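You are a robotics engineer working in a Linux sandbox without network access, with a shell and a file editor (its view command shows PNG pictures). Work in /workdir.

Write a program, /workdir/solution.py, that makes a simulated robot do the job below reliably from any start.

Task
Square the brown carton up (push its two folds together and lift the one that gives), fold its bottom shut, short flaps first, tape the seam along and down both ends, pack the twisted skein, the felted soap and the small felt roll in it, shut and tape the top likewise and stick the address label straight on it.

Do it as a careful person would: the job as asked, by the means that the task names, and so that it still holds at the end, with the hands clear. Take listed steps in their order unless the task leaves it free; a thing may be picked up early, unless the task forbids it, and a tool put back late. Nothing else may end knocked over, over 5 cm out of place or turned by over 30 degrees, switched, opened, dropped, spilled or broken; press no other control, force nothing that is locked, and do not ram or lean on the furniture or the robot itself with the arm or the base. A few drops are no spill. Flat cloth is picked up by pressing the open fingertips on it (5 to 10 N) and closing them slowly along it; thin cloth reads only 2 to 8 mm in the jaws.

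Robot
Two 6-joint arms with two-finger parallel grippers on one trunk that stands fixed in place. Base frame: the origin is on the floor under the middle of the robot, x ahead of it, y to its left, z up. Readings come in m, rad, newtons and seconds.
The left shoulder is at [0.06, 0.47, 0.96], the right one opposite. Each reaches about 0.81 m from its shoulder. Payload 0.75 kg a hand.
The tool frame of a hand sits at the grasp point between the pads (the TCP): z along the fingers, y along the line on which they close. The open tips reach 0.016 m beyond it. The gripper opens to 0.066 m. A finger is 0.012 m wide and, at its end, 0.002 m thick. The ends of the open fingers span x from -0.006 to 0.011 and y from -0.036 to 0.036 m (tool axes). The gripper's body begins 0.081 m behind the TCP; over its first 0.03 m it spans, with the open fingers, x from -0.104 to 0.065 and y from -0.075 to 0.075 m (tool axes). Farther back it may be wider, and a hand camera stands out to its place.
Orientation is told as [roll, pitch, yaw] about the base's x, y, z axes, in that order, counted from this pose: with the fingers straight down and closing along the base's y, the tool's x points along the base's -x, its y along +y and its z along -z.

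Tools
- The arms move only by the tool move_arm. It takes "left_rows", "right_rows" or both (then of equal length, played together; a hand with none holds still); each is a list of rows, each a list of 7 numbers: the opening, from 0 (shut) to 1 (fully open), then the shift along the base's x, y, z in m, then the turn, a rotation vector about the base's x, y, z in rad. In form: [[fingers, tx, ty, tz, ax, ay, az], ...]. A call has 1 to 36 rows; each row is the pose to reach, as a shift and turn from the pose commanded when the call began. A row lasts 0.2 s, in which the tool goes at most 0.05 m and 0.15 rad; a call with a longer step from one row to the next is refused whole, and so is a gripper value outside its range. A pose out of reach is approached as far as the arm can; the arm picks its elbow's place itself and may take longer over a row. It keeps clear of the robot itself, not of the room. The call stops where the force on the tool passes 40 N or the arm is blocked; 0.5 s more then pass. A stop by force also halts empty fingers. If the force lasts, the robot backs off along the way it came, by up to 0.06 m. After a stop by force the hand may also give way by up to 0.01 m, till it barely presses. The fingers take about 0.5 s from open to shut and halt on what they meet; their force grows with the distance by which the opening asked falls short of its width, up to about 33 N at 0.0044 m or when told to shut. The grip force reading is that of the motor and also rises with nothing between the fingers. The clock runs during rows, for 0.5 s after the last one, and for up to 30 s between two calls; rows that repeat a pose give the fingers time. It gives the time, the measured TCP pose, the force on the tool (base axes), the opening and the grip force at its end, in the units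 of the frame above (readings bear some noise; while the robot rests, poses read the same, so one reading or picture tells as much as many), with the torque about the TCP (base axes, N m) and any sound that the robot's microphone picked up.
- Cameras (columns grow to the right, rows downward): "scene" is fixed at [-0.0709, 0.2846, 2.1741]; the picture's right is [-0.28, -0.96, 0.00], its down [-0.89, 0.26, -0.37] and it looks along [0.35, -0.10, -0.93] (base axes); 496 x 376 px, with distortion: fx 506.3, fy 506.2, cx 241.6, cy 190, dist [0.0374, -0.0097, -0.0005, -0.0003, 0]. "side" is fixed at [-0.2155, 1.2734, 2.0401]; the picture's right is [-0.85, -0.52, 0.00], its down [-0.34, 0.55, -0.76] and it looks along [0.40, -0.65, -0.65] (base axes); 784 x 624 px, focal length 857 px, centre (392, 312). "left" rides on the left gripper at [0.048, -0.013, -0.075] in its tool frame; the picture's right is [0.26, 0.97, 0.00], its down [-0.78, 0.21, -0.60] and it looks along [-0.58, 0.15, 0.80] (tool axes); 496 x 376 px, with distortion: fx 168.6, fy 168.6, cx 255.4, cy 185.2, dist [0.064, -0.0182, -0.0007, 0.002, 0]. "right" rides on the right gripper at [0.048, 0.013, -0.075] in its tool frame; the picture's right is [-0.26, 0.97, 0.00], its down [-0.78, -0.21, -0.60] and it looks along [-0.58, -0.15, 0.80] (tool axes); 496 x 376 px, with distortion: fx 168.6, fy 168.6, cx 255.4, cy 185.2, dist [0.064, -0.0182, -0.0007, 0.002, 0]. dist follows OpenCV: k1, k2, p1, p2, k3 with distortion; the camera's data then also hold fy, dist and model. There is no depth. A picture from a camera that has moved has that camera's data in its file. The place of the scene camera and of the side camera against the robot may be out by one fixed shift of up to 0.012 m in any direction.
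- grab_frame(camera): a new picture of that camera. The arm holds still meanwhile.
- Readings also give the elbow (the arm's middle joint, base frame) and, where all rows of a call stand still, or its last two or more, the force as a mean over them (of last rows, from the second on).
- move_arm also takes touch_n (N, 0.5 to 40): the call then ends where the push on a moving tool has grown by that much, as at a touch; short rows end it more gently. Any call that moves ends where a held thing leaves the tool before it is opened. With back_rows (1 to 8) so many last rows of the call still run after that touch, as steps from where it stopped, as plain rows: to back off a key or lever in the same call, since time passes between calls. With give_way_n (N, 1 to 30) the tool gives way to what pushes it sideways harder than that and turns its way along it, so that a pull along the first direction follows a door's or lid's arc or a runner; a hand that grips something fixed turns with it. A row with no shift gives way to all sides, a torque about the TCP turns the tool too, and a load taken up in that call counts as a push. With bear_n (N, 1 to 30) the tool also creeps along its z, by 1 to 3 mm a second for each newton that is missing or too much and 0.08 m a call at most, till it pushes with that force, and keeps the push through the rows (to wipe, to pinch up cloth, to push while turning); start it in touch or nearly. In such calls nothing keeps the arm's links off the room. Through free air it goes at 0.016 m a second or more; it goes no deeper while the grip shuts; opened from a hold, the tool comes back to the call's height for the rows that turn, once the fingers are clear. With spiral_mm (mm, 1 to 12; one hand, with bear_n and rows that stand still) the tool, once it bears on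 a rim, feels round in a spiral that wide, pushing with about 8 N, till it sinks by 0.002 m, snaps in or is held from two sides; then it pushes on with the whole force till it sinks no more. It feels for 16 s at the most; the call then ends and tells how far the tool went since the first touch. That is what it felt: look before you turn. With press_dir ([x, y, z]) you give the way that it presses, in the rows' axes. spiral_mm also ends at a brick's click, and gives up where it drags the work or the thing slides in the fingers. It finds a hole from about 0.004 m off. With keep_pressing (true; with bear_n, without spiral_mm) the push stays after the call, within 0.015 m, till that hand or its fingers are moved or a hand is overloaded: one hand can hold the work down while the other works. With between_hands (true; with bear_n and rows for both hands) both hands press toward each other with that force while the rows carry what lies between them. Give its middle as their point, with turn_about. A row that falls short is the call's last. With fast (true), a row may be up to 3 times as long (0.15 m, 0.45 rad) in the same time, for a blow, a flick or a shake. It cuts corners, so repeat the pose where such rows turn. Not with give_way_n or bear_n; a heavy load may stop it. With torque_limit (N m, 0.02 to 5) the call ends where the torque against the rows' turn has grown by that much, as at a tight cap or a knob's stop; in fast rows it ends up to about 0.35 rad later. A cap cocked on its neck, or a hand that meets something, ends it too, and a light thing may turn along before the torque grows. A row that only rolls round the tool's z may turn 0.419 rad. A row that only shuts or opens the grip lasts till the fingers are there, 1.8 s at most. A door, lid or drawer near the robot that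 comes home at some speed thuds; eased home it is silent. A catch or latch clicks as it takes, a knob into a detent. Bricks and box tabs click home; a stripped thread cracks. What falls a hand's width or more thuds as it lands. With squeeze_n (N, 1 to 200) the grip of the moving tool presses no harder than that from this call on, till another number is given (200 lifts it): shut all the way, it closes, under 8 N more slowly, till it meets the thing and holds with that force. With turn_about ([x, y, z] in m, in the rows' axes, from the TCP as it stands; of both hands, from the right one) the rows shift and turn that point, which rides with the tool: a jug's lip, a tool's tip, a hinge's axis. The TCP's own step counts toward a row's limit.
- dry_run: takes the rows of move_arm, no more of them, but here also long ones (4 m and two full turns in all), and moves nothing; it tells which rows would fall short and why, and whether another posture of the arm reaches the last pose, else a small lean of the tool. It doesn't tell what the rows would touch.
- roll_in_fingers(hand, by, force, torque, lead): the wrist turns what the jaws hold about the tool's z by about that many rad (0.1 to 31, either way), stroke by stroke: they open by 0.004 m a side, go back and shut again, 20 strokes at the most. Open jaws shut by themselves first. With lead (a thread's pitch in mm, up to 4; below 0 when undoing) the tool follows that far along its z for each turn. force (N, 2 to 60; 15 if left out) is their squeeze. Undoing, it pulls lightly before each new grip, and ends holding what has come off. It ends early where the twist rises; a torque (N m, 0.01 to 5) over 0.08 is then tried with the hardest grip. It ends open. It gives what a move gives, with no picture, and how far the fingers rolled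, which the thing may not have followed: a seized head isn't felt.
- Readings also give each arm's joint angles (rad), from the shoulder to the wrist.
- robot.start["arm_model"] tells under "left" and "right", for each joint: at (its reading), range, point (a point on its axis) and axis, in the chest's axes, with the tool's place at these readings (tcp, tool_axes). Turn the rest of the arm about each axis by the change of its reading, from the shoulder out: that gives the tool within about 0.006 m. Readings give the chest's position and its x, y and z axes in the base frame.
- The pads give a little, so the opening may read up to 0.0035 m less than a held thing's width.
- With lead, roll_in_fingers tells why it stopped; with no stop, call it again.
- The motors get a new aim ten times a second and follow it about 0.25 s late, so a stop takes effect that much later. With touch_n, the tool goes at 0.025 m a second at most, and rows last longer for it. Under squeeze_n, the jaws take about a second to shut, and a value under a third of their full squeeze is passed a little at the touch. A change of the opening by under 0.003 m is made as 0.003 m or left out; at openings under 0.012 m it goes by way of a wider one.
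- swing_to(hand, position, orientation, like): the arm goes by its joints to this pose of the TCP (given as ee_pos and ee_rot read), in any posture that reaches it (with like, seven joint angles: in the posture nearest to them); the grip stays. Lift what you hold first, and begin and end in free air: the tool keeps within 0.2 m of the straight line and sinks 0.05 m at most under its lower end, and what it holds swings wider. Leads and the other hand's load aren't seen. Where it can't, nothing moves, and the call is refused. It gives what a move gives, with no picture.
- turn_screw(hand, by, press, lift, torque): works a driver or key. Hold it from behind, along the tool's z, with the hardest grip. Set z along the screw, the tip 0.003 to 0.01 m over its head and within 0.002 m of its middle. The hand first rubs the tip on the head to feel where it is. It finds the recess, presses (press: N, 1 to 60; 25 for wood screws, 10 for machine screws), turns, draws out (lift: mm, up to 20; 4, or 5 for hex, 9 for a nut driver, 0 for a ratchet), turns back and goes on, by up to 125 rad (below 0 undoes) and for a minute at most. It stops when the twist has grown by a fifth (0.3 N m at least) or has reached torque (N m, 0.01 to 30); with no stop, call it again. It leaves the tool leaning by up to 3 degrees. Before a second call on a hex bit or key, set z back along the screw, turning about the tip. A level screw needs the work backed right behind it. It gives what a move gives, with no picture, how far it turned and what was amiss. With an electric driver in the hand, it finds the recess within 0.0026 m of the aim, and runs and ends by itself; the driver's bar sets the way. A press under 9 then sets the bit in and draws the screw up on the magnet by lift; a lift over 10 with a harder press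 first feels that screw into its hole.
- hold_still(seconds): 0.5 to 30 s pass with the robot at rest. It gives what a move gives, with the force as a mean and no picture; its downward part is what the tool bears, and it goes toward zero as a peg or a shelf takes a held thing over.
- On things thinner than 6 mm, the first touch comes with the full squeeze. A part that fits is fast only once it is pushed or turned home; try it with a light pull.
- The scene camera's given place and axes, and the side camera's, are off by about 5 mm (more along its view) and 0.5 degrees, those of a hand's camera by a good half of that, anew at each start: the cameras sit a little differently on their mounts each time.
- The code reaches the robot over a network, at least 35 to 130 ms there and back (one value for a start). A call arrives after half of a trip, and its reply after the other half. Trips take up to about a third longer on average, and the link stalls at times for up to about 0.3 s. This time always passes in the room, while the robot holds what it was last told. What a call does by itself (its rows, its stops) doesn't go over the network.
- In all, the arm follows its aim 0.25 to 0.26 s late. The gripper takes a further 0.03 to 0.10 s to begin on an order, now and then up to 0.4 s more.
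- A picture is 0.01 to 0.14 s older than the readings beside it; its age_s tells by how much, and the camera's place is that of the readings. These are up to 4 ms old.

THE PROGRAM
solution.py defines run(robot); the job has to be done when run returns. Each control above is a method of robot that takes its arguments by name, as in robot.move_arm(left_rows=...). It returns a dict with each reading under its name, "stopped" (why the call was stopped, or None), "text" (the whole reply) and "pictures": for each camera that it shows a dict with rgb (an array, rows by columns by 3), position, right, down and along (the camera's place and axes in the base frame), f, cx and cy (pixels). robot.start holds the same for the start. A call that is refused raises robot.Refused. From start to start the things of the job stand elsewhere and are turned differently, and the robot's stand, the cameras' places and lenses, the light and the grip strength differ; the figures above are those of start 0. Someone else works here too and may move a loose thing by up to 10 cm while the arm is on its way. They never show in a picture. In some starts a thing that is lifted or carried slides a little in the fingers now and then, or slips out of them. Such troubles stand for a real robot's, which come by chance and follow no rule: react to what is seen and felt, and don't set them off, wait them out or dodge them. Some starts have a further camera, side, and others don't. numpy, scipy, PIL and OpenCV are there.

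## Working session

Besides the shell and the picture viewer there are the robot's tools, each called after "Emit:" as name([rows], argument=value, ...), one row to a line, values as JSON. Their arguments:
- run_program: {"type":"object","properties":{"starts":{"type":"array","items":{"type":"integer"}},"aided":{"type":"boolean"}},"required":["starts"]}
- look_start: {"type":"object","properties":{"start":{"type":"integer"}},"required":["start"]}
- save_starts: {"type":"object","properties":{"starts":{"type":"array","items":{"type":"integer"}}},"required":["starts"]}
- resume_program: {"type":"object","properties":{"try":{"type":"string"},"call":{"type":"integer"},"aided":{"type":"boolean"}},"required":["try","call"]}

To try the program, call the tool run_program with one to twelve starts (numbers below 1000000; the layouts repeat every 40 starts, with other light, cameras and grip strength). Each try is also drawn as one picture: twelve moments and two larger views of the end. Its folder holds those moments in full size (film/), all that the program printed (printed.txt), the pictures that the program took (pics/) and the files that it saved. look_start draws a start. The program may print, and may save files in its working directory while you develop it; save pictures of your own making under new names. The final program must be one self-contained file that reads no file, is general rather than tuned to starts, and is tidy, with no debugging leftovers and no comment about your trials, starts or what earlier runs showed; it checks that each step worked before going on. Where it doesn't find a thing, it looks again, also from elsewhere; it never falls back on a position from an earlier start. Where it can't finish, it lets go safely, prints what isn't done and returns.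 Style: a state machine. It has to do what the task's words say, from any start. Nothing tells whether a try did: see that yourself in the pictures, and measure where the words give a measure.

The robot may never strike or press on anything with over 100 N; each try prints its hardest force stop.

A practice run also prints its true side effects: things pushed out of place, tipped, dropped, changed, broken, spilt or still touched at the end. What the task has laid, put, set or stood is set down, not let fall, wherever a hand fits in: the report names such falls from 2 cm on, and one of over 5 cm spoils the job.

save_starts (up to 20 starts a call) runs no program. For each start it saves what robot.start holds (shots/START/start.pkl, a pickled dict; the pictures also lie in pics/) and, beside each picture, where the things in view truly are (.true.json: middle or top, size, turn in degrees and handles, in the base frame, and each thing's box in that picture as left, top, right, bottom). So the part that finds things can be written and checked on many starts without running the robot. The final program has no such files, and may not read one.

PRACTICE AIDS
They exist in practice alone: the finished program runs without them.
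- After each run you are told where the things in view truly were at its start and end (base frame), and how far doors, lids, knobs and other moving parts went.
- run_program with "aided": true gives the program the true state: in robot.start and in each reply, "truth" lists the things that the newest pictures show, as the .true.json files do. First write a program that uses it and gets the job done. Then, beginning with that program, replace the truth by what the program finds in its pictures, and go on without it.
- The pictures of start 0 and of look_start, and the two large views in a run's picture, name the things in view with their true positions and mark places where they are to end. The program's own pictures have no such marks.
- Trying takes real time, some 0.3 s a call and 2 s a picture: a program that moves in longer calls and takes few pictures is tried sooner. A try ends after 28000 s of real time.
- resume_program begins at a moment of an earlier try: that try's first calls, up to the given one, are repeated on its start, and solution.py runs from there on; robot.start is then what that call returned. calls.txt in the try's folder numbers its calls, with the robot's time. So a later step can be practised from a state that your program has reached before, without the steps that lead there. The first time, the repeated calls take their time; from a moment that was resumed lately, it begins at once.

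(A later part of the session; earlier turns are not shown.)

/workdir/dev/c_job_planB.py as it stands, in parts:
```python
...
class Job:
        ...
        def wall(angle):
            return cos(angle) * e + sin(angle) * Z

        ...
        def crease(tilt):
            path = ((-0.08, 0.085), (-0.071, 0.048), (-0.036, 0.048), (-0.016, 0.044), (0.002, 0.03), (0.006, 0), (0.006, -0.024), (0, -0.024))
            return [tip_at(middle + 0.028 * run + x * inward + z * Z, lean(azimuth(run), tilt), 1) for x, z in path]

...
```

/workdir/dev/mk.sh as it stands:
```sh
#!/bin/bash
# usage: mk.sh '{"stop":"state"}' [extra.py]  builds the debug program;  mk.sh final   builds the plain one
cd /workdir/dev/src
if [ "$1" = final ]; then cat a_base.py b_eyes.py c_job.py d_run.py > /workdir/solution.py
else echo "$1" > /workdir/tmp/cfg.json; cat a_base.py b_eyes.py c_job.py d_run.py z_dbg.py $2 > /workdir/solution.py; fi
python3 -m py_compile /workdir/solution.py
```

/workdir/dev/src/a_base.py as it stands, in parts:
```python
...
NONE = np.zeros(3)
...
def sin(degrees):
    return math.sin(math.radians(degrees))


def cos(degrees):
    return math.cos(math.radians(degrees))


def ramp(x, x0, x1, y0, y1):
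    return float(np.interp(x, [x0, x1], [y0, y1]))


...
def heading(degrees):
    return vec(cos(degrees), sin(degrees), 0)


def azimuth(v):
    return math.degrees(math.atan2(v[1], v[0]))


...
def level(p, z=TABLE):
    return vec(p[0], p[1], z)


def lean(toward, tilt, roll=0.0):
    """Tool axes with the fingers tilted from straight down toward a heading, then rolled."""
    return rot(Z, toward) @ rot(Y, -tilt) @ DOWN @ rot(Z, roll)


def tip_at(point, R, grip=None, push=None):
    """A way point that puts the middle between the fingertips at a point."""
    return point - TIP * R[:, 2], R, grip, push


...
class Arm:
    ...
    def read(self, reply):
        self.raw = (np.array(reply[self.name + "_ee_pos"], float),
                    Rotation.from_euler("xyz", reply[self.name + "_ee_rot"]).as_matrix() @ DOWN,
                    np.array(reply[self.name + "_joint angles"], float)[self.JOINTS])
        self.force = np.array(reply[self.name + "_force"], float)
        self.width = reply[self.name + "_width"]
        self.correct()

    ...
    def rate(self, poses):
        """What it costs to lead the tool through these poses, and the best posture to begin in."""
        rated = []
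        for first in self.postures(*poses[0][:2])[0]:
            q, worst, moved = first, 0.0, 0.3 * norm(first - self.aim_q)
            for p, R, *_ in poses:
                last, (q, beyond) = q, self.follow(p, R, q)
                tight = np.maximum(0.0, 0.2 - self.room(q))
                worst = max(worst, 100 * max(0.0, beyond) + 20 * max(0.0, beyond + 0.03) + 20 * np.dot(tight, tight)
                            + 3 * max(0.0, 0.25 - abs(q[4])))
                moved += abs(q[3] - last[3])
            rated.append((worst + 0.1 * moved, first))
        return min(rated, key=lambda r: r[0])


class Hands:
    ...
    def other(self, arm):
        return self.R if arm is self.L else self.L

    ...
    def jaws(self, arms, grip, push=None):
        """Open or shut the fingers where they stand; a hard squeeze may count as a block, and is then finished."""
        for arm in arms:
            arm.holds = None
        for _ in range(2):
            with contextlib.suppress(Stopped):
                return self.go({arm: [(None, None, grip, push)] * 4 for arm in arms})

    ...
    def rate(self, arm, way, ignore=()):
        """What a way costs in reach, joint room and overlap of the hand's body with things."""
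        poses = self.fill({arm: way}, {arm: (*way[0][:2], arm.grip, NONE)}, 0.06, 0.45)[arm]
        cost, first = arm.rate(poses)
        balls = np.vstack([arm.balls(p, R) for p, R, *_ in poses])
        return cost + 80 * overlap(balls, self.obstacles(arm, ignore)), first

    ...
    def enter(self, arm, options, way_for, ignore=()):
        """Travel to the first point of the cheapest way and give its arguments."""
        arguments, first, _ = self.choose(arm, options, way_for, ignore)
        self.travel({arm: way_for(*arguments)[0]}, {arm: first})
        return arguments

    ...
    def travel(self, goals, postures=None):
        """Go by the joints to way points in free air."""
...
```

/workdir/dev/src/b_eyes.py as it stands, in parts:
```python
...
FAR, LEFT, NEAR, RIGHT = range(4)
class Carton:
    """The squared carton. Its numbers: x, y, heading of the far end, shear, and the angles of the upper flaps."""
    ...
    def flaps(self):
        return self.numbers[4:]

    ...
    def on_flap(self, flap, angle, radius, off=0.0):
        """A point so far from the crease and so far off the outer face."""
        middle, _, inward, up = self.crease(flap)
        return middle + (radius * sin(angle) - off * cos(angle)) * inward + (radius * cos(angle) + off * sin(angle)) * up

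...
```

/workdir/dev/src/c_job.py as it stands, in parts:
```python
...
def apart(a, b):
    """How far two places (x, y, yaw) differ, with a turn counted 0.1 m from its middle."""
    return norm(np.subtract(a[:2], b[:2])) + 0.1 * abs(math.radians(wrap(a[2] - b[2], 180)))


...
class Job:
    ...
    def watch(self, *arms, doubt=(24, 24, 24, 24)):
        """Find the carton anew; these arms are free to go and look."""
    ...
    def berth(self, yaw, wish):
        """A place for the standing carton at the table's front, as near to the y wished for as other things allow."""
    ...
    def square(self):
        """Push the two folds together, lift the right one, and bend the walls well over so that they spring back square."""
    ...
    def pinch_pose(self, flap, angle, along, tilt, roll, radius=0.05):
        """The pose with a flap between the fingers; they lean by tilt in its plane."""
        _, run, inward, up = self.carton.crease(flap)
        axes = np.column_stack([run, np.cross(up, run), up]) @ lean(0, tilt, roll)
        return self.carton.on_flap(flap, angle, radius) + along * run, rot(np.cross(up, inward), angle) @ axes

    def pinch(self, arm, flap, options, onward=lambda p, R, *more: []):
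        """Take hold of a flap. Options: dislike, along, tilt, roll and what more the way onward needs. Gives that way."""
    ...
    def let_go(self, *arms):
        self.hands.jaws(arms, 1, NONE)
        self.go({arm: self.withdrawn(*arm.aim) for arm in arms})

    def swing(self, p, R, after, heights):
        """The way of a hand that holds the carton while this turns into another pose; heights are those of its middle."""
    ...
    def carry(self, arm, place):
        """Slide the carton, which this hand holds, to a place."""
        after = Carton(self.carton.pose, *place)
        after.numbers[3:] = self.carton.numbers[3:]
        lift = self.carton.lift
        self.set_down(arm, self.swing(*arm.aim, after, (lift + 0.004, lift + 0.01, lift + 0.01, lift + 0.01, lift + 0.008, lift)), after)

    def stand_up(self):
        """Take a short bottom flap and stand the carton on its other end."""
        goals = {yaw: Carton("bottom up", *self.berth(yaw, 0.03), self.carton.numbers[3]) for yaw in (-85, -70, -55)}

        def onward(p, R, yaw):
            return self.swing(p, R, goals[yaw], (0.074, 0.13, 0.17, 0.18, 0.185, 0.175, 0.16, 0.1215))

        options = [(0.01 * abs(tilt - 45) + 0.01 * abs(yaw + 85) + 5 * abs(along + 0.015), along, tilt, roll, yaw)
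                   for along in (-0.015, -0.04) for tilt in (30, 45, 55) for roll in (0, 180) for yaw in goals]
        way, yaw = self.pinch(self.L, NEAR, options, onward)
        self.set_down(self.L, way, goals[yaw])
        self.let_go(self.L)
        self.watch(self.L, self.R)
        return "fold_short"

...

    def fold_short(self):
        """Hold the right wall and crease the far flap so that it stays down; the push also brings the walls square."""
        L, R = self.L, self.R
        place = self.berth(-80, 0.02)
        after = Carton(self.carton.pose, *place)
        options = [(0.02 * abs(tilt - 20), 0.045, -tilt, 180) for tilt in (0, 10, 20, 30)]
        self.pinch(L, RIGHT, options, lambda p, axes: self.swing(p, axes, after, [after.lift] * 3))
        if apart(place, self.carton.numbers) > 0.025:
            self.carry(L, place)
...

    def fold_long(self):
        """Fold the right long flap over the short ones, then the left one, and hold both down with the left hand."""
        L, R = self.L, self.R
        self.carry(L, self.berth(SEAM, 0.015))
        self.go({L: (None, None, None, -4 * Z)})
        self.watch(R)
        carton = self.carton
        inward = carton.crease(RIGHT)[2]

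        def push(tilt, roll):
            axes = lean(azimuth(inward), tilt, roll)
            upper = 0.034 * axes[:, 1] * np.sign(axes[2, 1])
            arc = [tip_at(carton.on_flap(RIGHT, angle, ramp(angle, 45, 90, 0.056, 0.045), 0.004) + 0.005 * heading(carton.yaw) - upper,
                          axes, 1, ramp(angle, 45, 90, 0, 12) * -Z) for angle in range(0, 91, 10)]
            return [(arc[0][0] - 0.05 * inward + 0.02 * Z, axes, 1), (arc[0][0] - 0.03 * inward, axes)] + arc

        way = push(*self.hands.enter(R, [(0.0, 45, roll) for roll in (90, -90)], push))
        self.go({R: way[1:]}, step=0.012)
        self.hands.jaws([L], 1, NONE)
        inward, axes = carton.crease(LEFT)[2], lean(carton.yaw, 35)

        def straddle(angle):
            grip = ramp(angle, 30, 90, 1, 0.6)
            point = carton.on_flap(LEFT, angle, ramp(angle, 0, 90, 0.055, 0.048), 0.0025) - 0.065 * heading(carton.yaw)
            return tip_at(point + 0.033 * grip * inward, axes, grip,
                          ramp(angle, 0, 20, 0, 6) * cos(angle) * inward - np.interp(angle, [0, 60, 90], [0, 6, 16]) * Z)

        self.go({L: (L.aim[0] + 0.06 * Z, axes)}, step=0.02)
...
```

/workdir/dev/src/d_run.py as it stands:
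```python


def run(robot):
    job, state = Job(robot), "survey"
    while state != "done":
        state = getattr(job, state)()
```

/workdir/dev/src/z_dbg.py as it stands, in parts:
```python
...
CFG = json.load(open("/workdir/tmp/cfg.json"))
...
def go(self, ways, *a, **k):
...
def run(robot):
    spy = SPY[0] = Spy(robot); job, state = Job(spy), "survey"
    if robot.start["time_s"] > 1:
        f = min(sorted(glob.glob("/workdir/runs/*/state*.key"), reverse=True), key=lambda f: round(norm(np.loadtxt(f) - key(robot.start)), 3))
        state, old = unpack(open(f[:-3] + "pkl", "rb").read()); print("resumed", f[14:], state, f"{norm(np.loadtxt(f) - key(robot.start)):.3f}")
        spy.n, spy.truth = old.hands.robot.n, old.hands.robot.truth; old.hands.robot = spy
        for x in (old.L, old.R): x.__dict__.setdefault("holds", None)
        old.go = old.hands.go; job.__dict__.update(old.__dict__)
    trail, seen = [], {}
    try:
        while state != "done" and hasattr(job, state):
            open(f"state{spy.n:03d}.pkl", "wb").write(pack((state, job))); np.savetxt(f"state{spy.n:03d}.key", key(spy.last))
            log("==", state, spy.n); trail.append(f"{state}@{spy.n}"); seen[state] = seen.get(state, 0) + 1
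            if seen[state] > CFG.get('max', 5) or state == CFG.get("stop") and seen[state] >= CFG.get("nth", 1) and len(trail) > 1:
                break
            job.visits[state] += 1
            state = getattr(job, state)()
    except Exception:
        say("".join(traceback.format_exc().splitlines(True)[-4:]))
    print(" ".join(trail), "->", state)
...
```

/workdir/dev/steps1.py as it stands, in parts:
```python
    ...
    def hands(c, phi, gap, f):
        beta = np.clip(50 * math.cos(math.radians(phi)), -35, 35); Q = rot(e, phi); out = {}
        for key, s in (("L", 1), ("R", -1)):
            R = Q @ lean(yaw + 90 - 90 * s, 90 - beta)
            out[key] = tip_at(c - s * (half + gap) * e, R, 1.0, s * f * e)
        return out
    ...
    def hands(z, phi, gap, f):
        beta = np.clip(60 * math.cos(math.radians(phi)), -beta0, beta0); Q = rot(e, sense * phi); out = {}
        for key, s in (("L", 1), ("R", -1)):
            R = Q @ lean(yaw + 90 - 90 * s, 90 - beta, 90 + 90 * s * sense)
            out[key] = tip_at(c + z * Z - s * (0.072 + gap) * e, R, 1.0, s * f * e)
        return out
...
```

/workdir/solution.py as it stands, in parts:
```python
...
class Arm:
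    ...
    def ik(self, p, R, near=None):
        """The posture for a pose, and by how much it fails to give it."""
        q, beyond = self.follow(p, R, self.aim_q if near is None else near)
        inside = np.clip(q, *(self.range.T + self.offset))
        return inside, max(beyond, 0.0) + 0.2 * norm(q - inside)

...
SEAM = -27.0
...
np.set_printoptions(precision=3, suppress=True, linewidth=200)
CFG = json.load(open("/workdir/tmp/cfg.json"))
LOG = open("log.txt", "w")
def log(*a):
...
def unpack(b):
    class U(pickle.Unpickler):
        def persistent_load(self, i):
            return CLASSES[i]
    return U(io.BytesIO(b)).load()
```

```bash
cd /workdir/dev/src; python3 - <<'E'
s=open('c_job.py').read()
a=s.index("    def fold_short(self):"); b=s.index("    def fold_long(self):")
new='''    def hold(self, arm, flap, place=None):
        """Take a long flap near this hand's end, raise it upright, slide the carton to a place if need be, and press it down."""
        carton = self.carton
        after = Carton(carton.pose, *(carton.numbers[:3] if place is None else place))

        def onward(p, axes, *grasp):
            raised = [self.pinch_pose(flap, angle, *grasp) for angle in np.linspace(carton.flaps[flap], 0, 4)]
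            return raised + self.swing(*raised[-1], after, [after.lift] * 3)

        grasps = [(0.05, -tilt, roll) for tilt in (0, 10, 20, 30) for roll in (0, 180)]
        way, *_ = self.pinch(arm, flap, [(0.02 * abs(grasp[1] + 20), *grasp, *grasp) for grasp in grasps], onward)
        self.go({arm: [(*pose, None, -2 * Z) for pose in way[:4]]}, step=0.012)
        carton.flaps[flap] = 0
        if apart(after.numbers, carton.numbers) > 0.025:
            self.carry(arm, place)
        self.go({arm: (None, None, None, -4 * Z)})
        self.watch(self.hands.other(arm))

    def fold_far(self):
        """Crease the far flap so that it stays down; with the right wall held, the push also brings the walls square."""
        L, R = self.L, self.R
        self.hold(L, RIGHT, self.berth(-80, 0.02))
        carton = self.carton
        seam, left = heading(carton.yaw), heading(carton.yaw + 90)
        corner = level(carton.crease(RIGHT)[0], carton.crease(FAR)[0][2]) + 0.107 * seam
        outside = np.dot(carton.on_flap(FAR, min(0.0, carton.flaps[FAR]), 0.05) - corner, seam) + 0.035
        lever = np.clip(-0.0065 * carton.numbers[3], 0.05, 0.1)

        def fold(tilt):
            path = ((-outside - 0.01, lever, 0.11), (-outside, lever, 0.05), (0, lever, 0.05), (0.024, lever, 0.044),
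                    (0.042, lever, 0.026), (0.046, lever, 0), (0.046, lever, -0.006), (0.042, 0.1, -0.008), (0.042, 0.1, -0.028))
            return [tip_at(corner + (0.036 - inside) * seam + across * left + z * Z, lean(carton.yaw + 90, tilt), 1)
                    for inside, across, z in path]

        way = fold(*self.hands.enter(R, [(0.02 * tilt, tilt) for tilt in (6, 12, 18, 26)], fold, ["carton"]))
        self.go({R: way[1]}, free=True)
        self.go({R: way[2:]}, step=0.01)
        self.go({R: [(R.aim[0] + 0.002 * seam, None, grip) for grip in (0.8, 0.6, 0.4, 0.2)]})
        self.hands.jaws([R], 0)
        self.hands.jaws([R], 1)
        self.go({R: (R.aim[0] + 0.13 * Z - 0.02 * left,)}, step=0.02)
        carton.numbers[:4], carton.flaps[FAR] = (*(corner - 0.107 * seam + 0.072 * left)[:2], carton.yaw, 0), 92
        self.let_go(L)
        self.watch(L, R, doubt=(48, 24, 24, 24))
        return "fold_near" if carton.flaps[FAR] > 80 else "fold_far"

    def fold_near(self):
        """The left hand folds the near flap with one finger, and keeps it down as it takes hold of the left wall."""
        L, R = self.L, self.R
        self.hold(R, LEFT)
        carton = self.carton
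        seam, left, axes = heading(carton.yaw), heading(carton.yaw + 90), lean(carton.yaw, 48)
        angles = np.linspace(min(0.0, carton.flaps[NEAR]), 108, 9)
        way = [tip_at(carton.on_flap(NEAR, angle, 0.05, 0.003) + 0.064 * left, axes, 1, 3 * (cos(angle) * seam - sin(angle) * Z))
               for angle in angles]
        self.hands.travel({L: (way[0][0] + 0.04 * Z - 0.05 * seam, axes, 1)})
        self.go({L: (way[0][0] - 0.03 * seam,)}, free=True)
        self.go({L: way + [(way[-1][0] + 0.008 * left, None, 0.7, -4 * Z)],
                 R: [(None, None, None, -2 * cos(angle) * seam - 4 * Z) for angle in (*angles, 90)]}, step=0.01)
        self.hands.jaws([L], 0)
        L.holds, carton.flaps[NEAR] = "carton", 105
        self.let_go(R)
        self.watch(R, doubt=(24, 24, 108, 24))
        return "fold_long"

'''
s=s[:a]+new+s[b:]
s=s.replace('return "fold_short"','return "fold_far"')
open('c_job.py','w').write(s)
z=open('z_dbg.py').read()
z=z.replace('''        spy.n, spy.truth =''','''        state = CFG.get("as", {}).get(state, state)
        spy.n, spy.truth =''')
open('z_dbg.py','w').write(z)
E
cd /workdir; dev/mk.sh '{"as":{"fold_short":"fold_far"},"fits":1,"stop":"take_gun","peek":["fold_near","fold_long"],"every":3,"cams":["scene"]}'
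```

```text
(no output)
```

Emit:
resume_program(try="067_start0", call=76, aided=true)

```text
start 0: the program ran to its end; ended at 220 s after 78 calls; force stops 1, the hardest at 41 N; side effects: order is still touched; order left bottom is still touched; order back bottom is still touched; picture: runs/076_start0/film.png
truly, at the start (base frame, m): brown carton middle [0.495, 0.122, 0.742], turned -85.0 degrees; twisted skein middle [0.518, 0.536, 0.758], turned 175.0 degrees; brown carton inside top [0.451, 0.119, 0.813], turned -85.0 degrees; felted soap middle [0.387, 0.399, 0.756], turned 102.0 degrees; small felt roll middle [0.474, 0.335, 0.759], turned -74.0 degrees; address label middle [0.499, -0.385, 0.815], turned -81.0 degrees; leaflet middle [0.709, 0.42, 0.887], turned -88.0 degrees; brown carton left bottom flap middle [0.41, 0.15, 0.748], turned to 0.0 degrees (shut 90.0, open 0.0); brown carton left wall middle [0.492, 0.157, 0.748], turned to 2.0 degrees (shut 90.0, open 0.0); brown carton back bottom flap middle [0.421, -0.024, 0.751], turned to 0.0 degrees (shut 90.0, open 0.0); brown carton left top flap middle [0.574, 0.164, 0.748], turned to 0.0 degrees (shut 90.0, open 0.0); brown carton front bottom flap middle [0.409, 0.115, 0.742], turned to 0.0 degrees (shut 90.0, open 0.0); brown carton front top flap middle [0.581, 0.13, 0.742], turned to 0.0 degrees (shut 90.0, open 0.0); brown carton back wall middle [0.507, -0.017, 0.751], turned to 178.0 degrees (shut 90.0, open 0.0); teal tape gun middle [0.531, -0.195, 0.769], turned -3.0 degrees; brown carton back top flap middle [0.593, -0.01, 0.751], turned to 0.0 degrees (shut 90.0, open 0.0)
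truly, at the end (base frame, m): brown carton middle [0.424, -0.027, 0.861], turned -18.0 degrees; twisted skein middle [0.518, 0.536, 0.758], turned 175.0 degrees; brown carton inside top [0.445, 0.041, 0.906], turned -18.0 degrees; felted soap middle [0.387, 0.399, 0.756], turned 102.0 degrees; small felt roll middle [0.474, 0.335, 0.759], turned -74.0 degrees; address label middle [0.499, -0.385, 0.815], turned -81.0 degrees; brown carton back bottom flap middle [0.471, 0.1, 0.947], turned to 12.0 degrees (shut 90.0, open 0.0); brown carton left bottom flap middle [0.379, 0.06, 0.915], turned to 78.4 degrees (shut 90.0, open 0.0); brown carton front bottom flap middle [0.424, -0.027, 0.947], turned to -0.1 degrees (shut 90.0, open 0.0); brown carton back wall middle [0.473, 0.108, 0.861], turned to 92.8 degrees (shut 90.0, open 0.0); brown carton left wall middle [0.347, 0.073, 0.861], turned to 87.2 degrees (shut 90.0, open 0.0); brown carton front top flap middle [0.425, -0.022, 0.775], turned to 7.6 degrees (shut 90.0, open 0.0); brown carton right bottom flap middle [0.517, 0.02, 0.905], turned to 94.8 degrees (shut 90.0, open 0.0); brown carton left top flap middle [0.347, 0.073, 0.779], turned to -0.0 degrees (shut 90.0, open 0.0); brown carton back top flap middle [0.473, 0.109, 0.775], turned to -1.2 degrees (shut 90.0, open 0.0); brown carton right wall middle [0.55, 0.008, 0.861], turned to 87.2 degrees (shut 90.0, open 0.0)
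truly, parts that move: brown carton left bottom flap turns from 90 (shut) to 0 (open) degrees: 0 at the start, 0 to 121.3 on the way, 78.4 at the end; brown carton left wall turns from 90 (shut) to 0 (open) degrees: 2 at the start, 2 to 92.6 on the way, 87.2 at the end; brown carton back bottom flap turns from 90 (shut) to 0 (open) degrees: 0 at the start, -1.4 to 23.7 on the way, 12 at the end; brown carton left top flap turns from 90 (shut) to 0 (open) degrees: 0 at the start, 0 to 0 on the way, -0 at the end; brown carton front bottom flap turns from 90 (shut) to 0 (open) degrees: 0 at the start, -0.3 to 13.9 on the way, -0.1 at the end; brown carton front top flap turns from 90 (shut) to 0 (open) degrees: 0 at the start, -1.5 to 13.3 on the way, 7.6 at the end; brown carton back wall turns from 90 (shut) to 0 (open) degrees: 178 at the start, 87.4 to 178 on the way, 92.8 at the end; brown carton back top flap turns from 90 (shut) to 0 (open) degrees: 0 at the start, -1.4 to 0.5 on the way, -1.2 at the end
resumed 075_start0/state076.key fold_short 0.000
  fit 87 bottom up 0.390 0.027 -79 sh-17 q0.84 -4,1,-0@-1/-0 -5,0,-0@1/-1 -7,1,-0@1/1 -5,3,-0@-1/-0 1s
  STOP 91 in row 4 (right hand): the held thing left the tool; the commanded pose is now the
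  fit 100 bottom up 0.389 0.044 -80 sh-1 q0.88 -4,2,-0@95/95 -5,1,-0@1/-1 -6,2,-0@-2/1 -5,2,-0@-3/-0 1s
  fit 109 bottom up 0.388 0.047 -80 sh-4 q0.85 -8,1,-1@95/95 -7,-0,-0@-0/-0 -7,2,-1@0/1 -8,4,-1@1/-0 1s
  fit 122 bottom up 0.387 0.046 -79 sh-1 q0.85 -5,3,-0@97/95 -6,5,-0@0/-1 -6,4,-0@120/121 -6,2,-0@-1/-0 1s
  fit 129 bottom up 0.411 0.017 -37 sh-3 q0.80 -3,3,-9@93/95 -3,3,-8@1/-1 -3,2,-5@117/121 -3,2,-6@-1/-0 1s
  STOP 140 in row 1 (left hand): the force on the tool passed its limit at 41 N (the readings
    ~~~^^^^^^^^^^^^^^^^^^^^^
  File "solution.py", line 348, in go
    raise Stopped(why)
<run_path>.Stopped: stopped in row 1 (left hand): the force on the tool passed its limit at 41 N (the readings are from after the stop); the commanded pose is now the measured one

fold_far@76 fold_near@100 fold_long@122 -> fold_long
```

```bash
cd /workdir; for r in 076_start0; do grep -v "travel\|jaws\|let_go" runs/$r/log.txt | cut -c1-200; done
```

```text
== fold_far 76
  choose left [0.05, -20.0, 180.0, 0.05, -20.0, 180.0] [1.  0.2 1.5 0.  1.2 0. ] 0.07
 [78 129s pinch:1153] l [0.323 0.057 0.947] e[1 0 0] r0 F[0 0 2] w0.0656
 [80 132s hold:1219] l [0.323 0.057 0.946] e[ 0  0 -1] r0 F[0 1 6] w0.0024
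 [81 134s set_down:1180] l [0.31  0.071 0.949] e[-1  2 -6] r1 F[ 5 -8  0] w0.0024
 [82 135s set_down:1181] l [0.311 0.073 0.947] e[2 1 0] r1 F[0 1 5] w0.0024
 [83 136s hold:1223] l [0.312 0.074 0.946] e[ 3  2 -1] r1 F[ 2  0 10] w0.0024
  fit 87 bottom up 0.390 0.027 -79 sh-17 q0.84 -4,1,-0@-1/-0 -5,0,-0@1/-1 -7,1,-0@1/1 -5,3,-0@-1/-0 1s
  choose right [12.0] [ 0.7  0.4  1.1 -0.1  1.4  0.5] 0.30
 [89 142s fold_far:1243] r [ 0.456 -0.143  0.959] e[1 0 1] r0 F[0 1 2] w0.0659
 [90 146s fold_far:1244] r [ 0.438 -0.043  0.885] e[1 2 5] r1 F[2 1 7] w0.0659
  STOP 91 in row 4 (right hand): the held thing left the tool; the commanded pose is now the
 [91 149s fold_far:1245] r [ 0.441 -0.048  0.883] e[0 0 0] r0 F[2 4 3] w0.0062
 [94 154s fold_far:1248] r [ 0.418 -0.05   0.998] e[ -4   2 -15] r1 F[-2 -2 -3] w0.0656
  fit 100 bottom up 0.389 0.044 -80 sh-1 q0.88 -4,2,-0@95/95 -5,1,-0@1/-1 -6,2,-0@-2/1 -5,2,-0@-3/-0 1s
== fold_near 100
  choose right [0.05, -30.0, 180.0, 0.05, -30.0, 180.0] [ 0.7  0.8  0.4  0.4  1.6 -1. ] 2.47
 [102 168s pinch:1153] r [0.467 0.016 0.948] e[ 0  1 -1] r0 F[0 1 2] w0.0656
 [104 171s hold:1219] r [0.466 0.017 0.944] e[-2  2 -4] r1 F[-11  -9   0] w0.0024
 [105 172s hold:1223] r [0.468 0.017 0.943] e[ 1  1 -5] r1 F[10  7 10] w0.0024
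  fit 109 bottom up 0.388 0.047 -80 sh-4 q0.85 -8,1,-1@95/95 -7,-0,-0@-0/-0 -7,2,-1@0/1 -8,4,-1@1/-0 1s
 [111 177s fold_near:1264] l [0.427 0.194 0.958] e[ 0 -1  0] r0 F[1 1 3] w0.0656
       W87 Wb93 ft1 lb1 rb95 c [0.324, 0.035, 0.862] -80 t90
 [112 179s fold_near:1265] l [0.434 0.145 0.954] e[-1  1  0] r0 F[-6  8  2] w0.0656 r [0.468 0.016 0.943] e[ 0  1 -5] r1 F[ 2 -2  6] w0.0024
       W93 Wb87 ft1 lb15 rb95 c [0.326, 0.022, 0.862] -80 t90
 [113 180s fold_near:1265] l [0.442 0.121 0.934] e[4 3 4] r1 F[-5  6  6] w0.0656 r [0.471 0.012 0.943] e[ 3 -3 -5] r0 F[-8 -8  1] w0.0024
       W93 Wb87 ft1 lb51 rb95 c [0.329, 0.016, 0.861] -79 t90
 [114 182s fold_near:1265] l [0.436 0.113 0.895] e[-2 -2 -1] r1 F[ 1 -2  6] w0.0656 r [0.469 0.013 0.944] e[ 2 -2 -4] r1 F[-1 -2  2] w0.0024
       W87 Wb93 ft2 lb118 rb95 c [0.325, 0.03, 0.861] -79 t90
 [115 184s fold_near:1265] l [0.443 0.113 0.892] e[-4 -3 -3] r1 F[-5  1  3] w0.0456 r [0.47  0.012 0.943] e[ 3 -3 -5] r1 F[4 2 4] w0.0024
       W87 Wb93 ft1 lb121 rb95 c [0.326, 0.03, 0.861] -79 t90
  fit 122 bottom up 0.387 0.046 -79 sh-1 q0.85 -5,3,-0@97/95 -6,5,-0@0/-1 -6,4,-0@120/121 -6,2,-0@-1/-0 1s
== fold_long 122
 [123 196s set_down:1180] l [0.412 0.119 0.896] e[10  7 -7] r10 F[ 6 -5 -4] w0.0024
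 [124 198s set_down:1181] l [0.403 0.108 0.901] e[13  5  5] r10 F[0 3 0] w0.0024
 [125 199s fold_long:1277] l [0.404 0.108 0.899] e[13  6  3] r10 F[0 1 2] w0.0024
       W87 Wb93 bb-1 ft1 lb121 rb95 c [0.369, -0.041, 0.867] -37 t89
  fit 129 bottom up 0.411 0.017 -37 sh-3 q0.80 -3,3,-9@93/95 -3,3,-8@1/-1 -3,2,-5@117/121 -3,2,-6@-1/-0 1s
  choose right [45.0, -90.0] [ 1.  -0.1  2.2 -0.1  0.3 -1.4] 0.34
 [131 206s fold_long:1290] r [ 0.356 -0.056  0.943] e[-2  0 -1] r1 F[-3 -6  1] w0.0659
       W87 Wb93 bb-1 fb3 ft1 lb121 rb95 c [0.376, -0.039, 0.869] -36 t90
 [132 208s fold_long:1290] r [ 0.377 -0.039  0.935] e[ 3 -4  2] r1 F[ -7 -10   4] w0.0656
       W87 Wb93 bb-1 fb14 ft1 lb121 rb95 c [0.392, -0.028, 0.862] -34 t89
 [133 209s fold_long:1290] r [ 0.385 -0.03   0.907] e[ 3 -5 -2] r1 F[-4 -8 10] w0.0656
       W87 Wb93 bb-1 fb12 ft-1 lb121 rb95 c [0.411, -0.018, 0.862] -30 t89
 [134 211s fold_long:1290] r [ 0.382 -0.033  0.885] e[ 1 -8 -7] r2 F[-5 -9 16] w0.0659
       W87 Wb93 bb-1 fb2 ft-2 lb121 rb95 c [0.411, -0.018, 0.861] -30 t89
 [136 214s fold_long:1300] l [0.403 0.107 0.946] e[15  4 -8] r8 F[ 0 -1 -4] w0.0656
       W87 Wb93 bb1 fb2 lb85 rb95 c [0.419, -0.019, 0.861] -17 t90
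 [137 216s fold_long:1301] l [0.402 0.085 0.961] e[26 15 -3] r7 F[ 2 12  5] w0.0659
       W88 Wb92 bb15 fb2 ft-1 lb72 rb95 c [0.419, -0.019, 0.861] -19 t85
 [138 217s fold_long:1301] l [0.408 0.085 0.948] e[43 29  4] r7 F[ 0 17 20] w0.0567
       W87 Wb93 bb19 ft12 lb73 rb95 c [0.42, -0.025, 0.86] -18 t89
 [139 219s fold_long:1301] l [0.418 0.093 0.924] e[53 38  5] r6 F[ 0 19 30] w0.044
       W87 Wb93 bb24 bt-1 ft13 lb78 rb95 c [0.421, -0.027, 0.86] -18 t89
  STOP 140 in row 1 (left hand): the force on the tool passed its limit at 41 N (the readings
 [140 220s fold_long:1301] l [0.423 0.099 0.925] e[0 0 0] r0 F[0 5 1] w0.0405
  ^ raised in fold_long:1301
    ~~~^^^^^^^^^^^^^^^^^^^^^
  File "solution.py", line 348, in go
    raise Stopped(why)
<run_path>.Stopped: stopped in row 1 (left hand): the force on the tool passed its limit at 41 N (the readings are from after the stop); the commanded pose is now the measured one
```

```bash
cd /workdir; ls runs/076_start0; tail -32 runs/076_start0/calls.txt | cut -c1-260 | head -24
```

```text
calls.txt
film
film.png
fit087.pkl
fit100.pkl
fit109.pkl
fit122.pkl
fit129.pkl
log.txt
pics
printed.txt
solution.py
state076.key
state076.pkl
state100.key
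state100.pkl
state122.key
state122.pkl
123 188.1 s move_arm
124 192.9 s move_arm
125 192.9 s grab_frame
126 193.1 s grab_frame
127 193.2 s grab_frame
128 196.5 s move_arm
129 197.8 s move_arm
130 198.6 s move_arm
131 198.7 s grab_frame
132 199.7 s move_arm
133 199.8 s grab_frame
134 199.8 s grab_frame
135 199.9 s grab_frame
136 204.2 s move_arm
137 206.4 s move_arm
138 206.5 s grab_frame
139 207.7 s move_arm
140 207.8 s grab_frame
141 209.4 s move_arm
142 209.4 s grab_frame
143 210.8 s move_arm
144 210.9 s grab_frame
145 212.5 s move_arm
146 213.9 s move_arm
```

View /workdir/runs/076_start0/film.png

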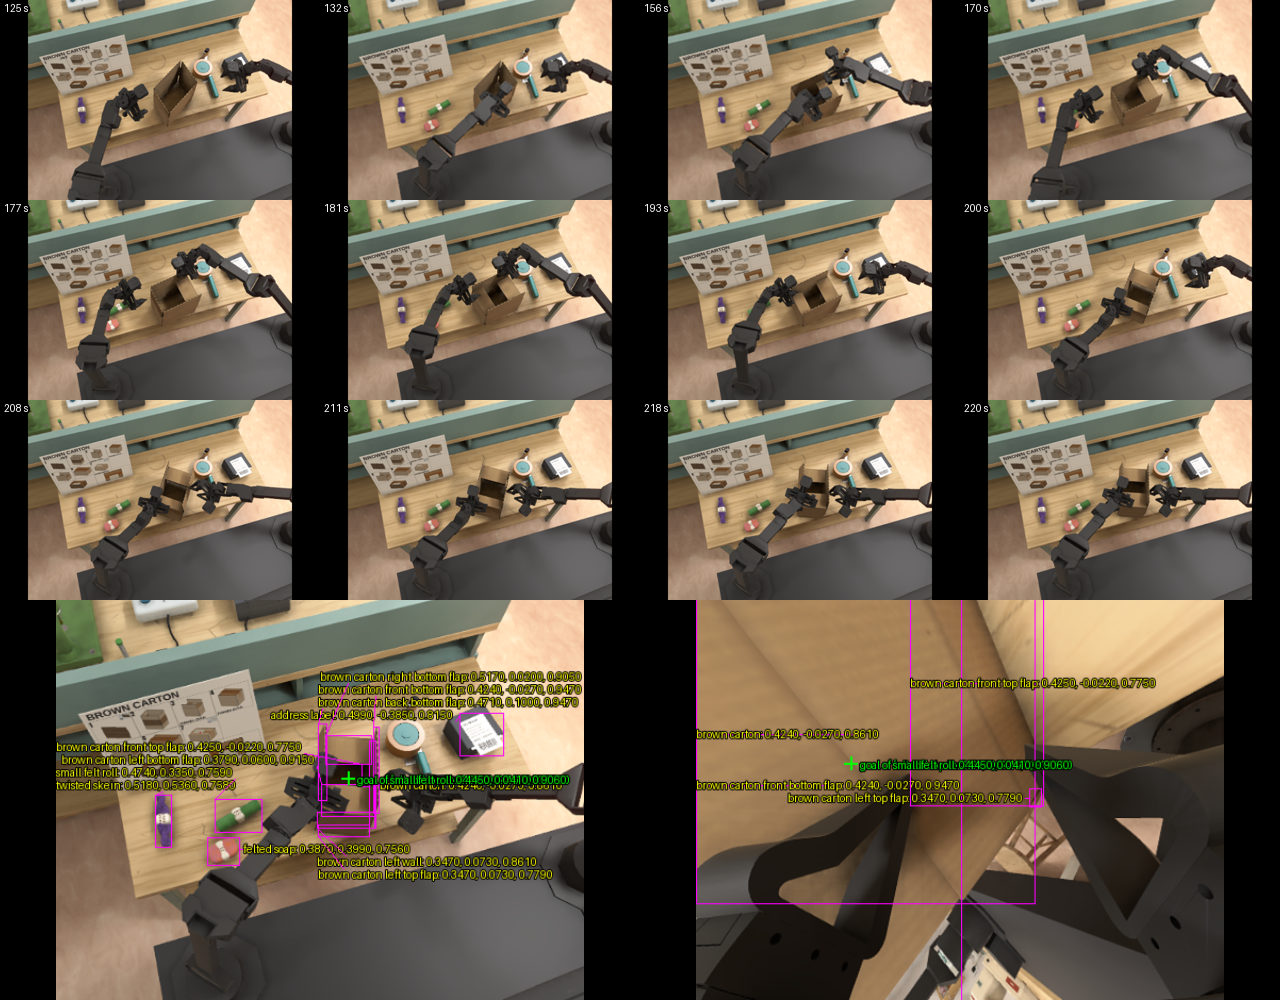

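```bash
cd /workdir; sed -n '/\[115 /,/\[125 /p' runs/076_start0/log.txt | cut -c1-200; cat > tmp/q.py <<'E'
import sys; sys.path.insert(0,'/workdir/tmp')
src=open('/workdir/runs/076_start0/solution.py').read().replace('LOG = open("log.txt", "w")','LOG=sys.stdout')
exec(src)
state,job=unpack(open('/workdir/runs/076_start0/state122.pkl','rb').read())
L=job.L
print(L.q, L.aim_q, L.range.T, L.offset)
after=Carton(job.carton.pose,*job.berth(SEAM,0.015)); print(after.numbers)
q=L.aim_q
for p,R in job.swing(*L.aim, after,[after.lift]*6):
    q,m=L.ik(p,R,q); print(p,q,m)
E
python3 tmp/q.py
```

```text
 [115 184s fold_near:1265] l [0.443 0.113 0.892] e[-4 -3 -3] r1 F[-5  1  3] w0.0456 r [0.47  0.012 0.943] e[ 3 -3 -5] r1 F[4 2 4] w0.0024
       W87 Wb93 ft1 lb121 rb95 c [0.326, 0.03, 0.861] -79 t90
 [116 186s jaws:365] l [0.447 0.117 0.893] e[ 1  1 -3] r1 F[-3  1  4] w0.0024
 [117 187s jaws:365] r [0.466 0.015 0.935] e[ -2   0 -13] r2 F[10  8  1] w0.0659
 [118 188s let_go:1168] r [ 0.467 -0.005  1.001] e[1 1 0] r0 F[11  9  3] w0.0659
  REACH let_go:1168 right short 0.007 to [ 0.467 -0.014  1.015] q [ 0.7   0.87  0.43  0.45  1.56 -0.99]
 [119 193s travel:454] r [ 0.338 -0.138  1.029] e[0 0 0] r0 F[5 3 2] w0.0659
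  fit 122 bottom up 0.387 0.046 -79 sh-1 q0.85 -5,3,-0@97/95 -6,5,-0@0/-1 -6,4,-0@120/121 -6,2,-0@-1/-0 1s
== fold_long 122
 [123 196s set_down:1180] l [0.412 0.119 0.896] e[10  7 -7] r10 F[ 6 -5 -4] w0.0024
 [124 198s set_down:1181] l [0.403 0.108 0.901] e[13  5  5] r10 F[0 3 0] w0.0024
 [125 199s fold_long:1277] l [0.404 0.108 0.899] e[13  6  3] r10 F[0 1 2] w0.0024
[ 0.502  0.38   1.831  1.157  0.682 -1.735] [ 0.504  0.377  1.826  1.142  0.689 -1.729] [[-3.054 -1.815  0.035 -3.054 -1.833 -3.054]
 [ 3.054  1.222  3.107  3.054  2.199  3.054]] [-0.016  0.003  0.002  0.052  0.028  0.026]
[  0.411   0.015 -27.      0.      0.      0.      0.      0.   ]
[0.444 0.128 0.906] [ 0.504  0.377  1.826  1.142  0.689 -1.729] 0.0
[0.433 0.131 0.906] [ 0.562  0.299  1.955  1.257  0.494 -1.69 ] 0.0
[0.421 0.13  0.906] [ 0.646  0.238  2.051  1.394  0.289 -1.652] 0.0
[0.407 0.127 0.906] [ 0.753  0.202  2.109  1.626  0.072 -1.691] 0.0
[0.394 0.12  0.906] [ 0.875  0.194  2.12   1.574 -0.153 -1.435] 0.0
[0.381 0.11  0.906] [ 0.997  0.22   2.081  1.752 -0.378 -1.407] 0.0
```

```bash
cd /workdir/dev/src; python3 - <<'E'
s=open('c_job.py').read()
s=s.replace('''heading(carton.yaw + 90), lean(carton.yaw, 48)
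        angles = np.linspace(min(0.0, carton.flaps[NEAR]), 108, 9)
        way = [tip_at(carton.on_flap(NEAR, angle, 0.05, 0.003) + 0.064 * left, axes, 1, 3 * (cos(angle) * seam - sin(angle) * Z))
               for angle in angles]''','''heading(carton.yaw + 90), lean(carton.yaw, 35)
        angles = np.linspace(min(0.0, carton.flaps[NEAR]), 100, 9)
        way = [tip_at(carton.on_flap(NEAR, angle, ramp(angle, 50, 100, 0.05, 0.042), 0.003) + 0.064 * left, axes, 1,
                      3 * (cos(angle) * seam - sin(angle) * Z)) for angle in angles]''')
s=s.replace("grasps = [(0.05, -tilt, roll) for tilt in (0, 10, 20, 30) for roll in (0, 180)]","grasps = [(0.055, -tilt, roll) for tilt in (0, 10, 20, 30, 42) for roll in (0, 180)]")
a=s.index("        def push(tilt, roll):"); b=s.index("        self.hands.jaws([L], 1, NONE)\n        inward, axes")
s=s[:a]+'''        angles = np.linspace(min(0.0, carton.flaps[RIGHT]), 90, 10)

        def push(tilt, roll):
            axes = lean(azimuth(inward), tilt, roll)
            shift = -0.025 * heading(carton.yaw) - 0.034 * axes[:, 1] * np.sign(axes[2, 1])
            arc = [tip_at(carton.on_flap(RIGHT, angle, ramp(angle, 45, 90, 0.056, 0.045), 0.004) + shift, axes, 1,
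                          5 * cos(angle) * inward - np.interp(angle, [0, 45, 90], [0, 4, 12]) * Z) for angle in angles]
            return [(arc[0][0] - 0.05 * inward + 0.02 * Z, axes, 1), (arc[0][0] - 0.03 * inward, axes)] + arc

        way = push(*self.hands.enter(R, [(0.0, 45, roll) for roll in (90, -90)], push))
        self.go({R: way[1]}, free=True)
        self.go({R: way[2:], L: [(None, None, None, -4 * cos(angle) * inward - 6 * Z) for angle in angles]}, step=0.012)
'''+s[b:]
open('c_job.py','w').write(s)
s=open('a_base.py').read()
s=s.replace("arm.grip, NONE)}, 0.06, 0.45)[arm]","arm.grip, NONE)}, 0.05, 0.25)[arm]")
s=s.replace("+ 3 * max(0.0, 0.25 - abs(q[4])))","+ 6 * max(0.0, 0.25 - abs(q[4])))")
open('a_base.py','w').write(s)
E
cd /workdir; dev/mk.sh '{"as":{"fold_short":"fold_far"},"fits":1,"stop":"take_gun","peek":["fold_long"],"every":3,"cams":["scene"]}'
```

```text
(no output)
```

Emit:
resume_program(try="076_start0", call=100, aided=true)

```text
start 0: the program ran to its end; ended at 221 s after 55 calls; force stops 0; side effects: order back bottom is still touched; order front bottom is still touched; picture: runs/077_start0/film.png
truly, at the start (base frame, m): brown carton middle [0.495, 0.122, 0.742], turned -85.0 degrees; twisted skein middle [0.518, 0.536, 0.758], turned 175.0 degrees; brown carton inside top [0.451, 0.119, 0.813], turned -85.0 degrees; felted soap middle [0.387, 0.399, 0.756], turned 102.0 degrees; small felt roll middle [0.474, 0.335, 0.759], turned -74.0 degrees; address label middle [0.499, -0.385, 0.815], turned -81.0 degrees; leaflet middle [0.709, 0.42, 0.887], turned -88.0 degrees; brown carton left bottom flap middle [0.41, 0.15, 0.748], turned to 0.0 degrees (shut 90.0, open 0.0); brown carton left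 wall middle [0.492, 0.157, 0.748], turned to 2.0 degrees (shut 90.0, open 0.0); brown carton back bottom flap middle [0.421, -0.024, 0.751], turned to 0.0 degrees (shut 90.0, open 0.0); brown carton left top flap middle [0.574, 0.164, 0.748], turned to 0.0 degrees (shut 90.0, open 0.0); brown carton front bottom flap middle [0.409, 0.115, 0.742], turned to 0.0 degrees (shut 90.0, open 0.0); brown carton front top flap middle [0.581, 0.13, 0.742], turned to 0.0 degrees (shut 90.0, open 0.0); brown carton back wall middle [0.507, -0.017, 0.751], turned to 178.0 degrees (shut 90.0, open 0.0); teal tape gun middle [0.531, -0.195, 0.769], turned -3.0 degrees; brown carton back top flap middle [0.593, -0.01, 0.751], turned to 0.0 degrees (shut 90.0, open 0.0)
truly, at the end (base frame, m): brown carton middle [0.395, -0.053, 0.861], turned -23.0 degrees; twisted skein middle [0.518, 0.536, 0.758], turned 175.0 degrees; brown carton inside top [0.423, 0.013, 0.906], turned -23.0 degrees; felted soap middle [0.387, 0.399, 0.756], turned 102.0 degrees; small felt roll middle [0.474, 0.335, 0.759], turned -74.0 degrees; address label middle [0.499, -0.385, 0.815], turned -81.0 degrees; brown carton left bottom flap middle [0.359, 0.038, 0.908], turned to 90.0 degrees (shut 90.0, open 0.0); brown carton left wall middle [0.327, 0.053, 0.861], turned to 87.3 degrees (shut 90.0, open 0.0); brown carton back bottom flap middle [0.442, 0.043, 0.912], turned to 90.4 degrees (shut 90.0, open 0.0); brown carton front bottom flap middle [0.409, -0.021, 0.912], turned to 90.4 degrees (shut 90.0, open 0.0); brown carton back wall middle [0.456, 0.076, 0.861], turned to 92.7 degrees (shut 90.0, open 0.0); brown carton left top flap middle [0.327, 0.053, 0.779], turned to -0.0 degrees (shut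 90.0, open 0.0); brown carton right bottom flap middle [0.492, -0.015, 0.905], turned to 94.8 degrees (shut 90.0, open 0.0); brown carton back top flap middle [0.457, 0.077, 0.775], turned to -1.3 degrees (shut 90.0, open 0.0); brown carton front top flap middle [0.397, -0.049, 0.775], turned to 7.0 degrees (shut 90.0, open 0.0); brown carton right wall middle [0.524, -0.03, 0.861], turned to 87.3 degrees (shut 90.0, open 0.0)
truly, parts that move: brown carton left bottom flap turns from 90 (shut) to 0 (open) degrees: 0 at the start, 0 to 104.9 on the way, 90 at the end; brown carton left wall turns from 90 (shut) to 0 (open) degrees: 2 at the start, 2 to 92.5 on the way, 87.3 at the end; brown carton back bottom flap turns from 90 (shut) to 0 (open) degrees: 0 at the start, -1.4 to 90.4 on the way, 90.4 at the end; brown carton left top flap turns from 90 (shut) to 0 (open) degrees: 0 at the start, 0 to 0 on the way, -0 at the end; brown carton front bottom flap turns from 90 (shut) to 0 (open) degrees: 0 at the start, -0.3 to 90.5 on the way, 90.4 at the end; brown carton front top flap turns from 90 (shut) to 0 (open) degrees: 0 at the start, 0 to 7 on the way, 7 at the end; brown carton back wall turns from 90 (shut) to 0 (open) degrees: 178 at the start, 87.5 to 178 on the way, 92.7 at the end; brown carton back top flap turns from 90 (shut) to 0 (open) degrees: 0 at the start, -3.4 to 1.6 on the way, -1.3 at the end
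resumed 076_start0/state100.key fold_near 0.003
  fit 109 bottom up 0.387 0.046 -80 sh-4 q0.82 -7,2,-0@95/95 -6,-0,-0@0/0 -6,2,-0@-0/1 -7,4,-1@0/-0 1s
  fit 119 bottom up 0.387 0.047 -79 sh-2 q0.84 -5,3,-0@98/95 -5,3,-0@4/0 -6,3,-0@98/98 -6,3,-0@-3/-0 1s
  fit 126 bottom up 0.413 0.018 -30 sh-2 q0.81 -5,3,-3@96/95 -3,5,-2@3/-0 -3,7,-0@96/96 -4,5,-1@-3/-0 1s
  fit 143 bottom up 0.420 0.013 -24 sh-2 q0.65 -7,-1,-0@79/95 -5,2,-0@92/90 -5,4,-0@85/90 -7,3,-0@92/90 1s
fold_near@100 fold_long@119 -> take_gun
```

```bash
cd /workdir; for r in 077_start0; do grep -v "travel\|let_go" runs/$r/log.txt | cut -c1-200; done
```

```text
== fold_near 100
  choose right [0.055, -42.0, 180.0, 0.055, -42.0, 180.0] [ 0.7  0.7  0.7  0.6  1.4 -1.1] 0.78
 [102 166s pinch:1153] r [0.465 0.013 0.949] e[-2  0 -2] r0 F[0 1 3] w0.0656
 [103 168s jaws:365] r [0.465 0.014 0.948] e[-2  1 -2] r0 F[2 1 3] w0.0024
 [104 170s hold:1219] r [0.466 0.014 0.948] e[-2  1 -2] r0 F[-3 -2  1] w0.0024
 [105 170s hold:1223] r [0.467 0.014 0.947] e[-1  1 -3] r0 F[-9 -7  3] w0.0024
  fit 109 bottom up 0.387 0.046 -80 sh-4 q0.82 -7,2,-0@95/95 -6,-0,-0@0/0 -6,2,-0@-0/1 -7,4,-1@0/-0 1s
 [111 175s fold_near:1264] l [0.427 0.193 0.959] e[ 1 -2  1] r0 F[0 0 4] w0.0656
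 [112 180s fold_near:1265] l [0.442 0.121 0.904] e[-2 -1  1] r1 F[-5  2  5] w0.0464 r [0.468 0.014 0.947] e[ 1  1 -3] r0 F[6 6 7] w0.0024
 [113 181s jaws:365] l [0.445 0.124 0.904] e[1 2 0] r1 F[-4  2  4] w0.0027
 [114 183s jaws:365] r [0.467 0.012 0.946] e[-1  0 -4] r1 F[-5 -4 -1] w0.0659
  fit 119 bottom up 0.387 0.047 -79 sh-2 q0.84 -5,3,-0@98/95 -5,3,-0@4/0 -6,3,-0@98/98 -6,3,-0@-3/-0 1s
== fold_long 119
 [120 191s set_down:1180] l [0.395 0.118 0.904] e[-3  2 -7] r1 F[ 3 -4 -2] w0.0027
 [121 192s set_down:1181] l [0.388 0.107 0.905] e[1 1 1] r0 F[-3  7  3] w0.0027
 [122 193s fold_long:1277] l [0.388 0.107 0.905] e[1 1 1] r0 F[-2  3  6] w0.0027
       W87 Wb93 bt-1 ft1 lb96 rb95 c [0.38, -0.049, 0.862] -29 t90
  fit 126 bottom up 0.413 0.018 -30 sh-2 q0.81 -5,3,-3@96/95 -3,5,-2@3/-0 -3,7,-0@96/96 -4,5,-1@-3/-0 1s
  choose right [45.0, -90.0] [ 0.9 -0.1  2.2  0.3  0.3 -1.9] 0.58
 [128 200s fold_long:1292] r [ 0.324 -0.083  0.946] e[2 1 2] r0 F[-2 -3  1] w0.0659
       W87 Wb93 bt-1 ft1 lb96 rb95 c [0.38, -0.049, 0.862] -28 t90
 [129 201s fold_long:1293] r [ 0.349 -0.043  0.94 ] e[ 1 -2 -2] r0 F[ -6 -11   1] w0.0656 l [0.39  0.109 0.904] e[3 2 1] r1 F[1 8 8] w0.0027
       W87 Wb93 fb14 ft1 lb96 rb95 c [0.389, -0.048, 0.862] -26 t90
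 [130 203s fold_long:1293] r [ 0.362 -0.02   0.925] e[ 2 -1 -2] r1 F[-5 -8  5] w0.0659 l [0.392 0.111 0.904] e[5 4 1] r1 F[2 5 6] w0.0027
       W87 Wb93 bt2 fb43 ft1 lb96 rb95 c [0.393, -0.046, 0.861] -25 t90
 [131 204s fold_long:1293] r [ 0.365 -0.013  0.894] e[ 1 -1 -7] r1 F[3 3 8] w0.0659 l [0.391 0.108 0.904] e[4 2 1] r1 F[1 2 7] w0.0027
       W87 Wb93 bt-1 fb84 ft4 lb96 rb95 c [0.391, -0.049, 0.862] -26 t90
 [132 205s fold_long:1293] r [ 0.364 -0.014  0.887] e[ 0 -1 -5] r0 F[ 4  2 13] w0.0659 l [0.39  0.107 0.904] e[3 0 1] r1 F[0 3 6] w0.0027
       W88 Wb92 bt-2 fb90 ft4 lb96 rb95 c [0.389, -0.05, 0.861] -26 t90
 [133 207s jaws:365] l [0.407 0.127 0.905] e[20 20  2] r3 F[-1 14  7] w0.0637
 [134 208s fold_long:1303] l [0.387 0.104 0.962] e[ 0 -2 -2] r0 F[ 1 -2 -4] w0.0656
       W87 Wb93 bt-1 fb90 ft6 lb90 rb95 c [0.395, -0.053, 0.861] -23 t90
 [135 210s fold_long:1304] l [0.369 0.067 0.965] e[-1 -2  2] r1 F[-1  9  2] w0.0659
       W87 Wb93 bb10 bt-1 fb90 ft6 lb90 rb95 c [0.395, -0.053, 0.861] -23 t90
 [136 211s fold_long:1304] l [0.363 0.053 0.945] e[2 1 2] r1 F[ 3  2 10] w0.0554
       W87 Wb93 bb44 bt-1 fb90 ft6 lb90 rb95 c [0.395, -0.053, 0.861] -23 t90
 [137 213s fold_long:1304] l [0.358 0.051 0.916] e[-2  0 -3] r1 F[ 1 -3 20] w0.0421
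       W87 Wb93 bb90 bt-1 fb90 ft6 lb90 rb95 c [0.395, -0.053, 0.861] -23 t90
 [138 214s fold_long:1304] l [0.358 0.051 0.915] e[-3 -1  1] r1 F[-2  0 24] w0.0405
       W87 Wb93 bb90 bt-1 fb90 ft6 lb90 rb95 c [0.395, -0.053, 0.861] -23 t90
 [139 217s fold_long:1305] r [ 0.335 -0.068  0.964] e[-1  2 -2] r0 F[ 4  6 -2] w0.0659
       W87 Wb93 bb90 bt-1 fb90 ft7 lb90 rb95 c [0.395, -0.053, 0.861] -23 t90
  fit 143 bottom up 0.420 0.013 -24 sh-2 q0.65 -7,-1,-0@79/95 -5,2,-0@92/90 -5,4,-0@85/90 -7,3,-0@92/90 1s
```

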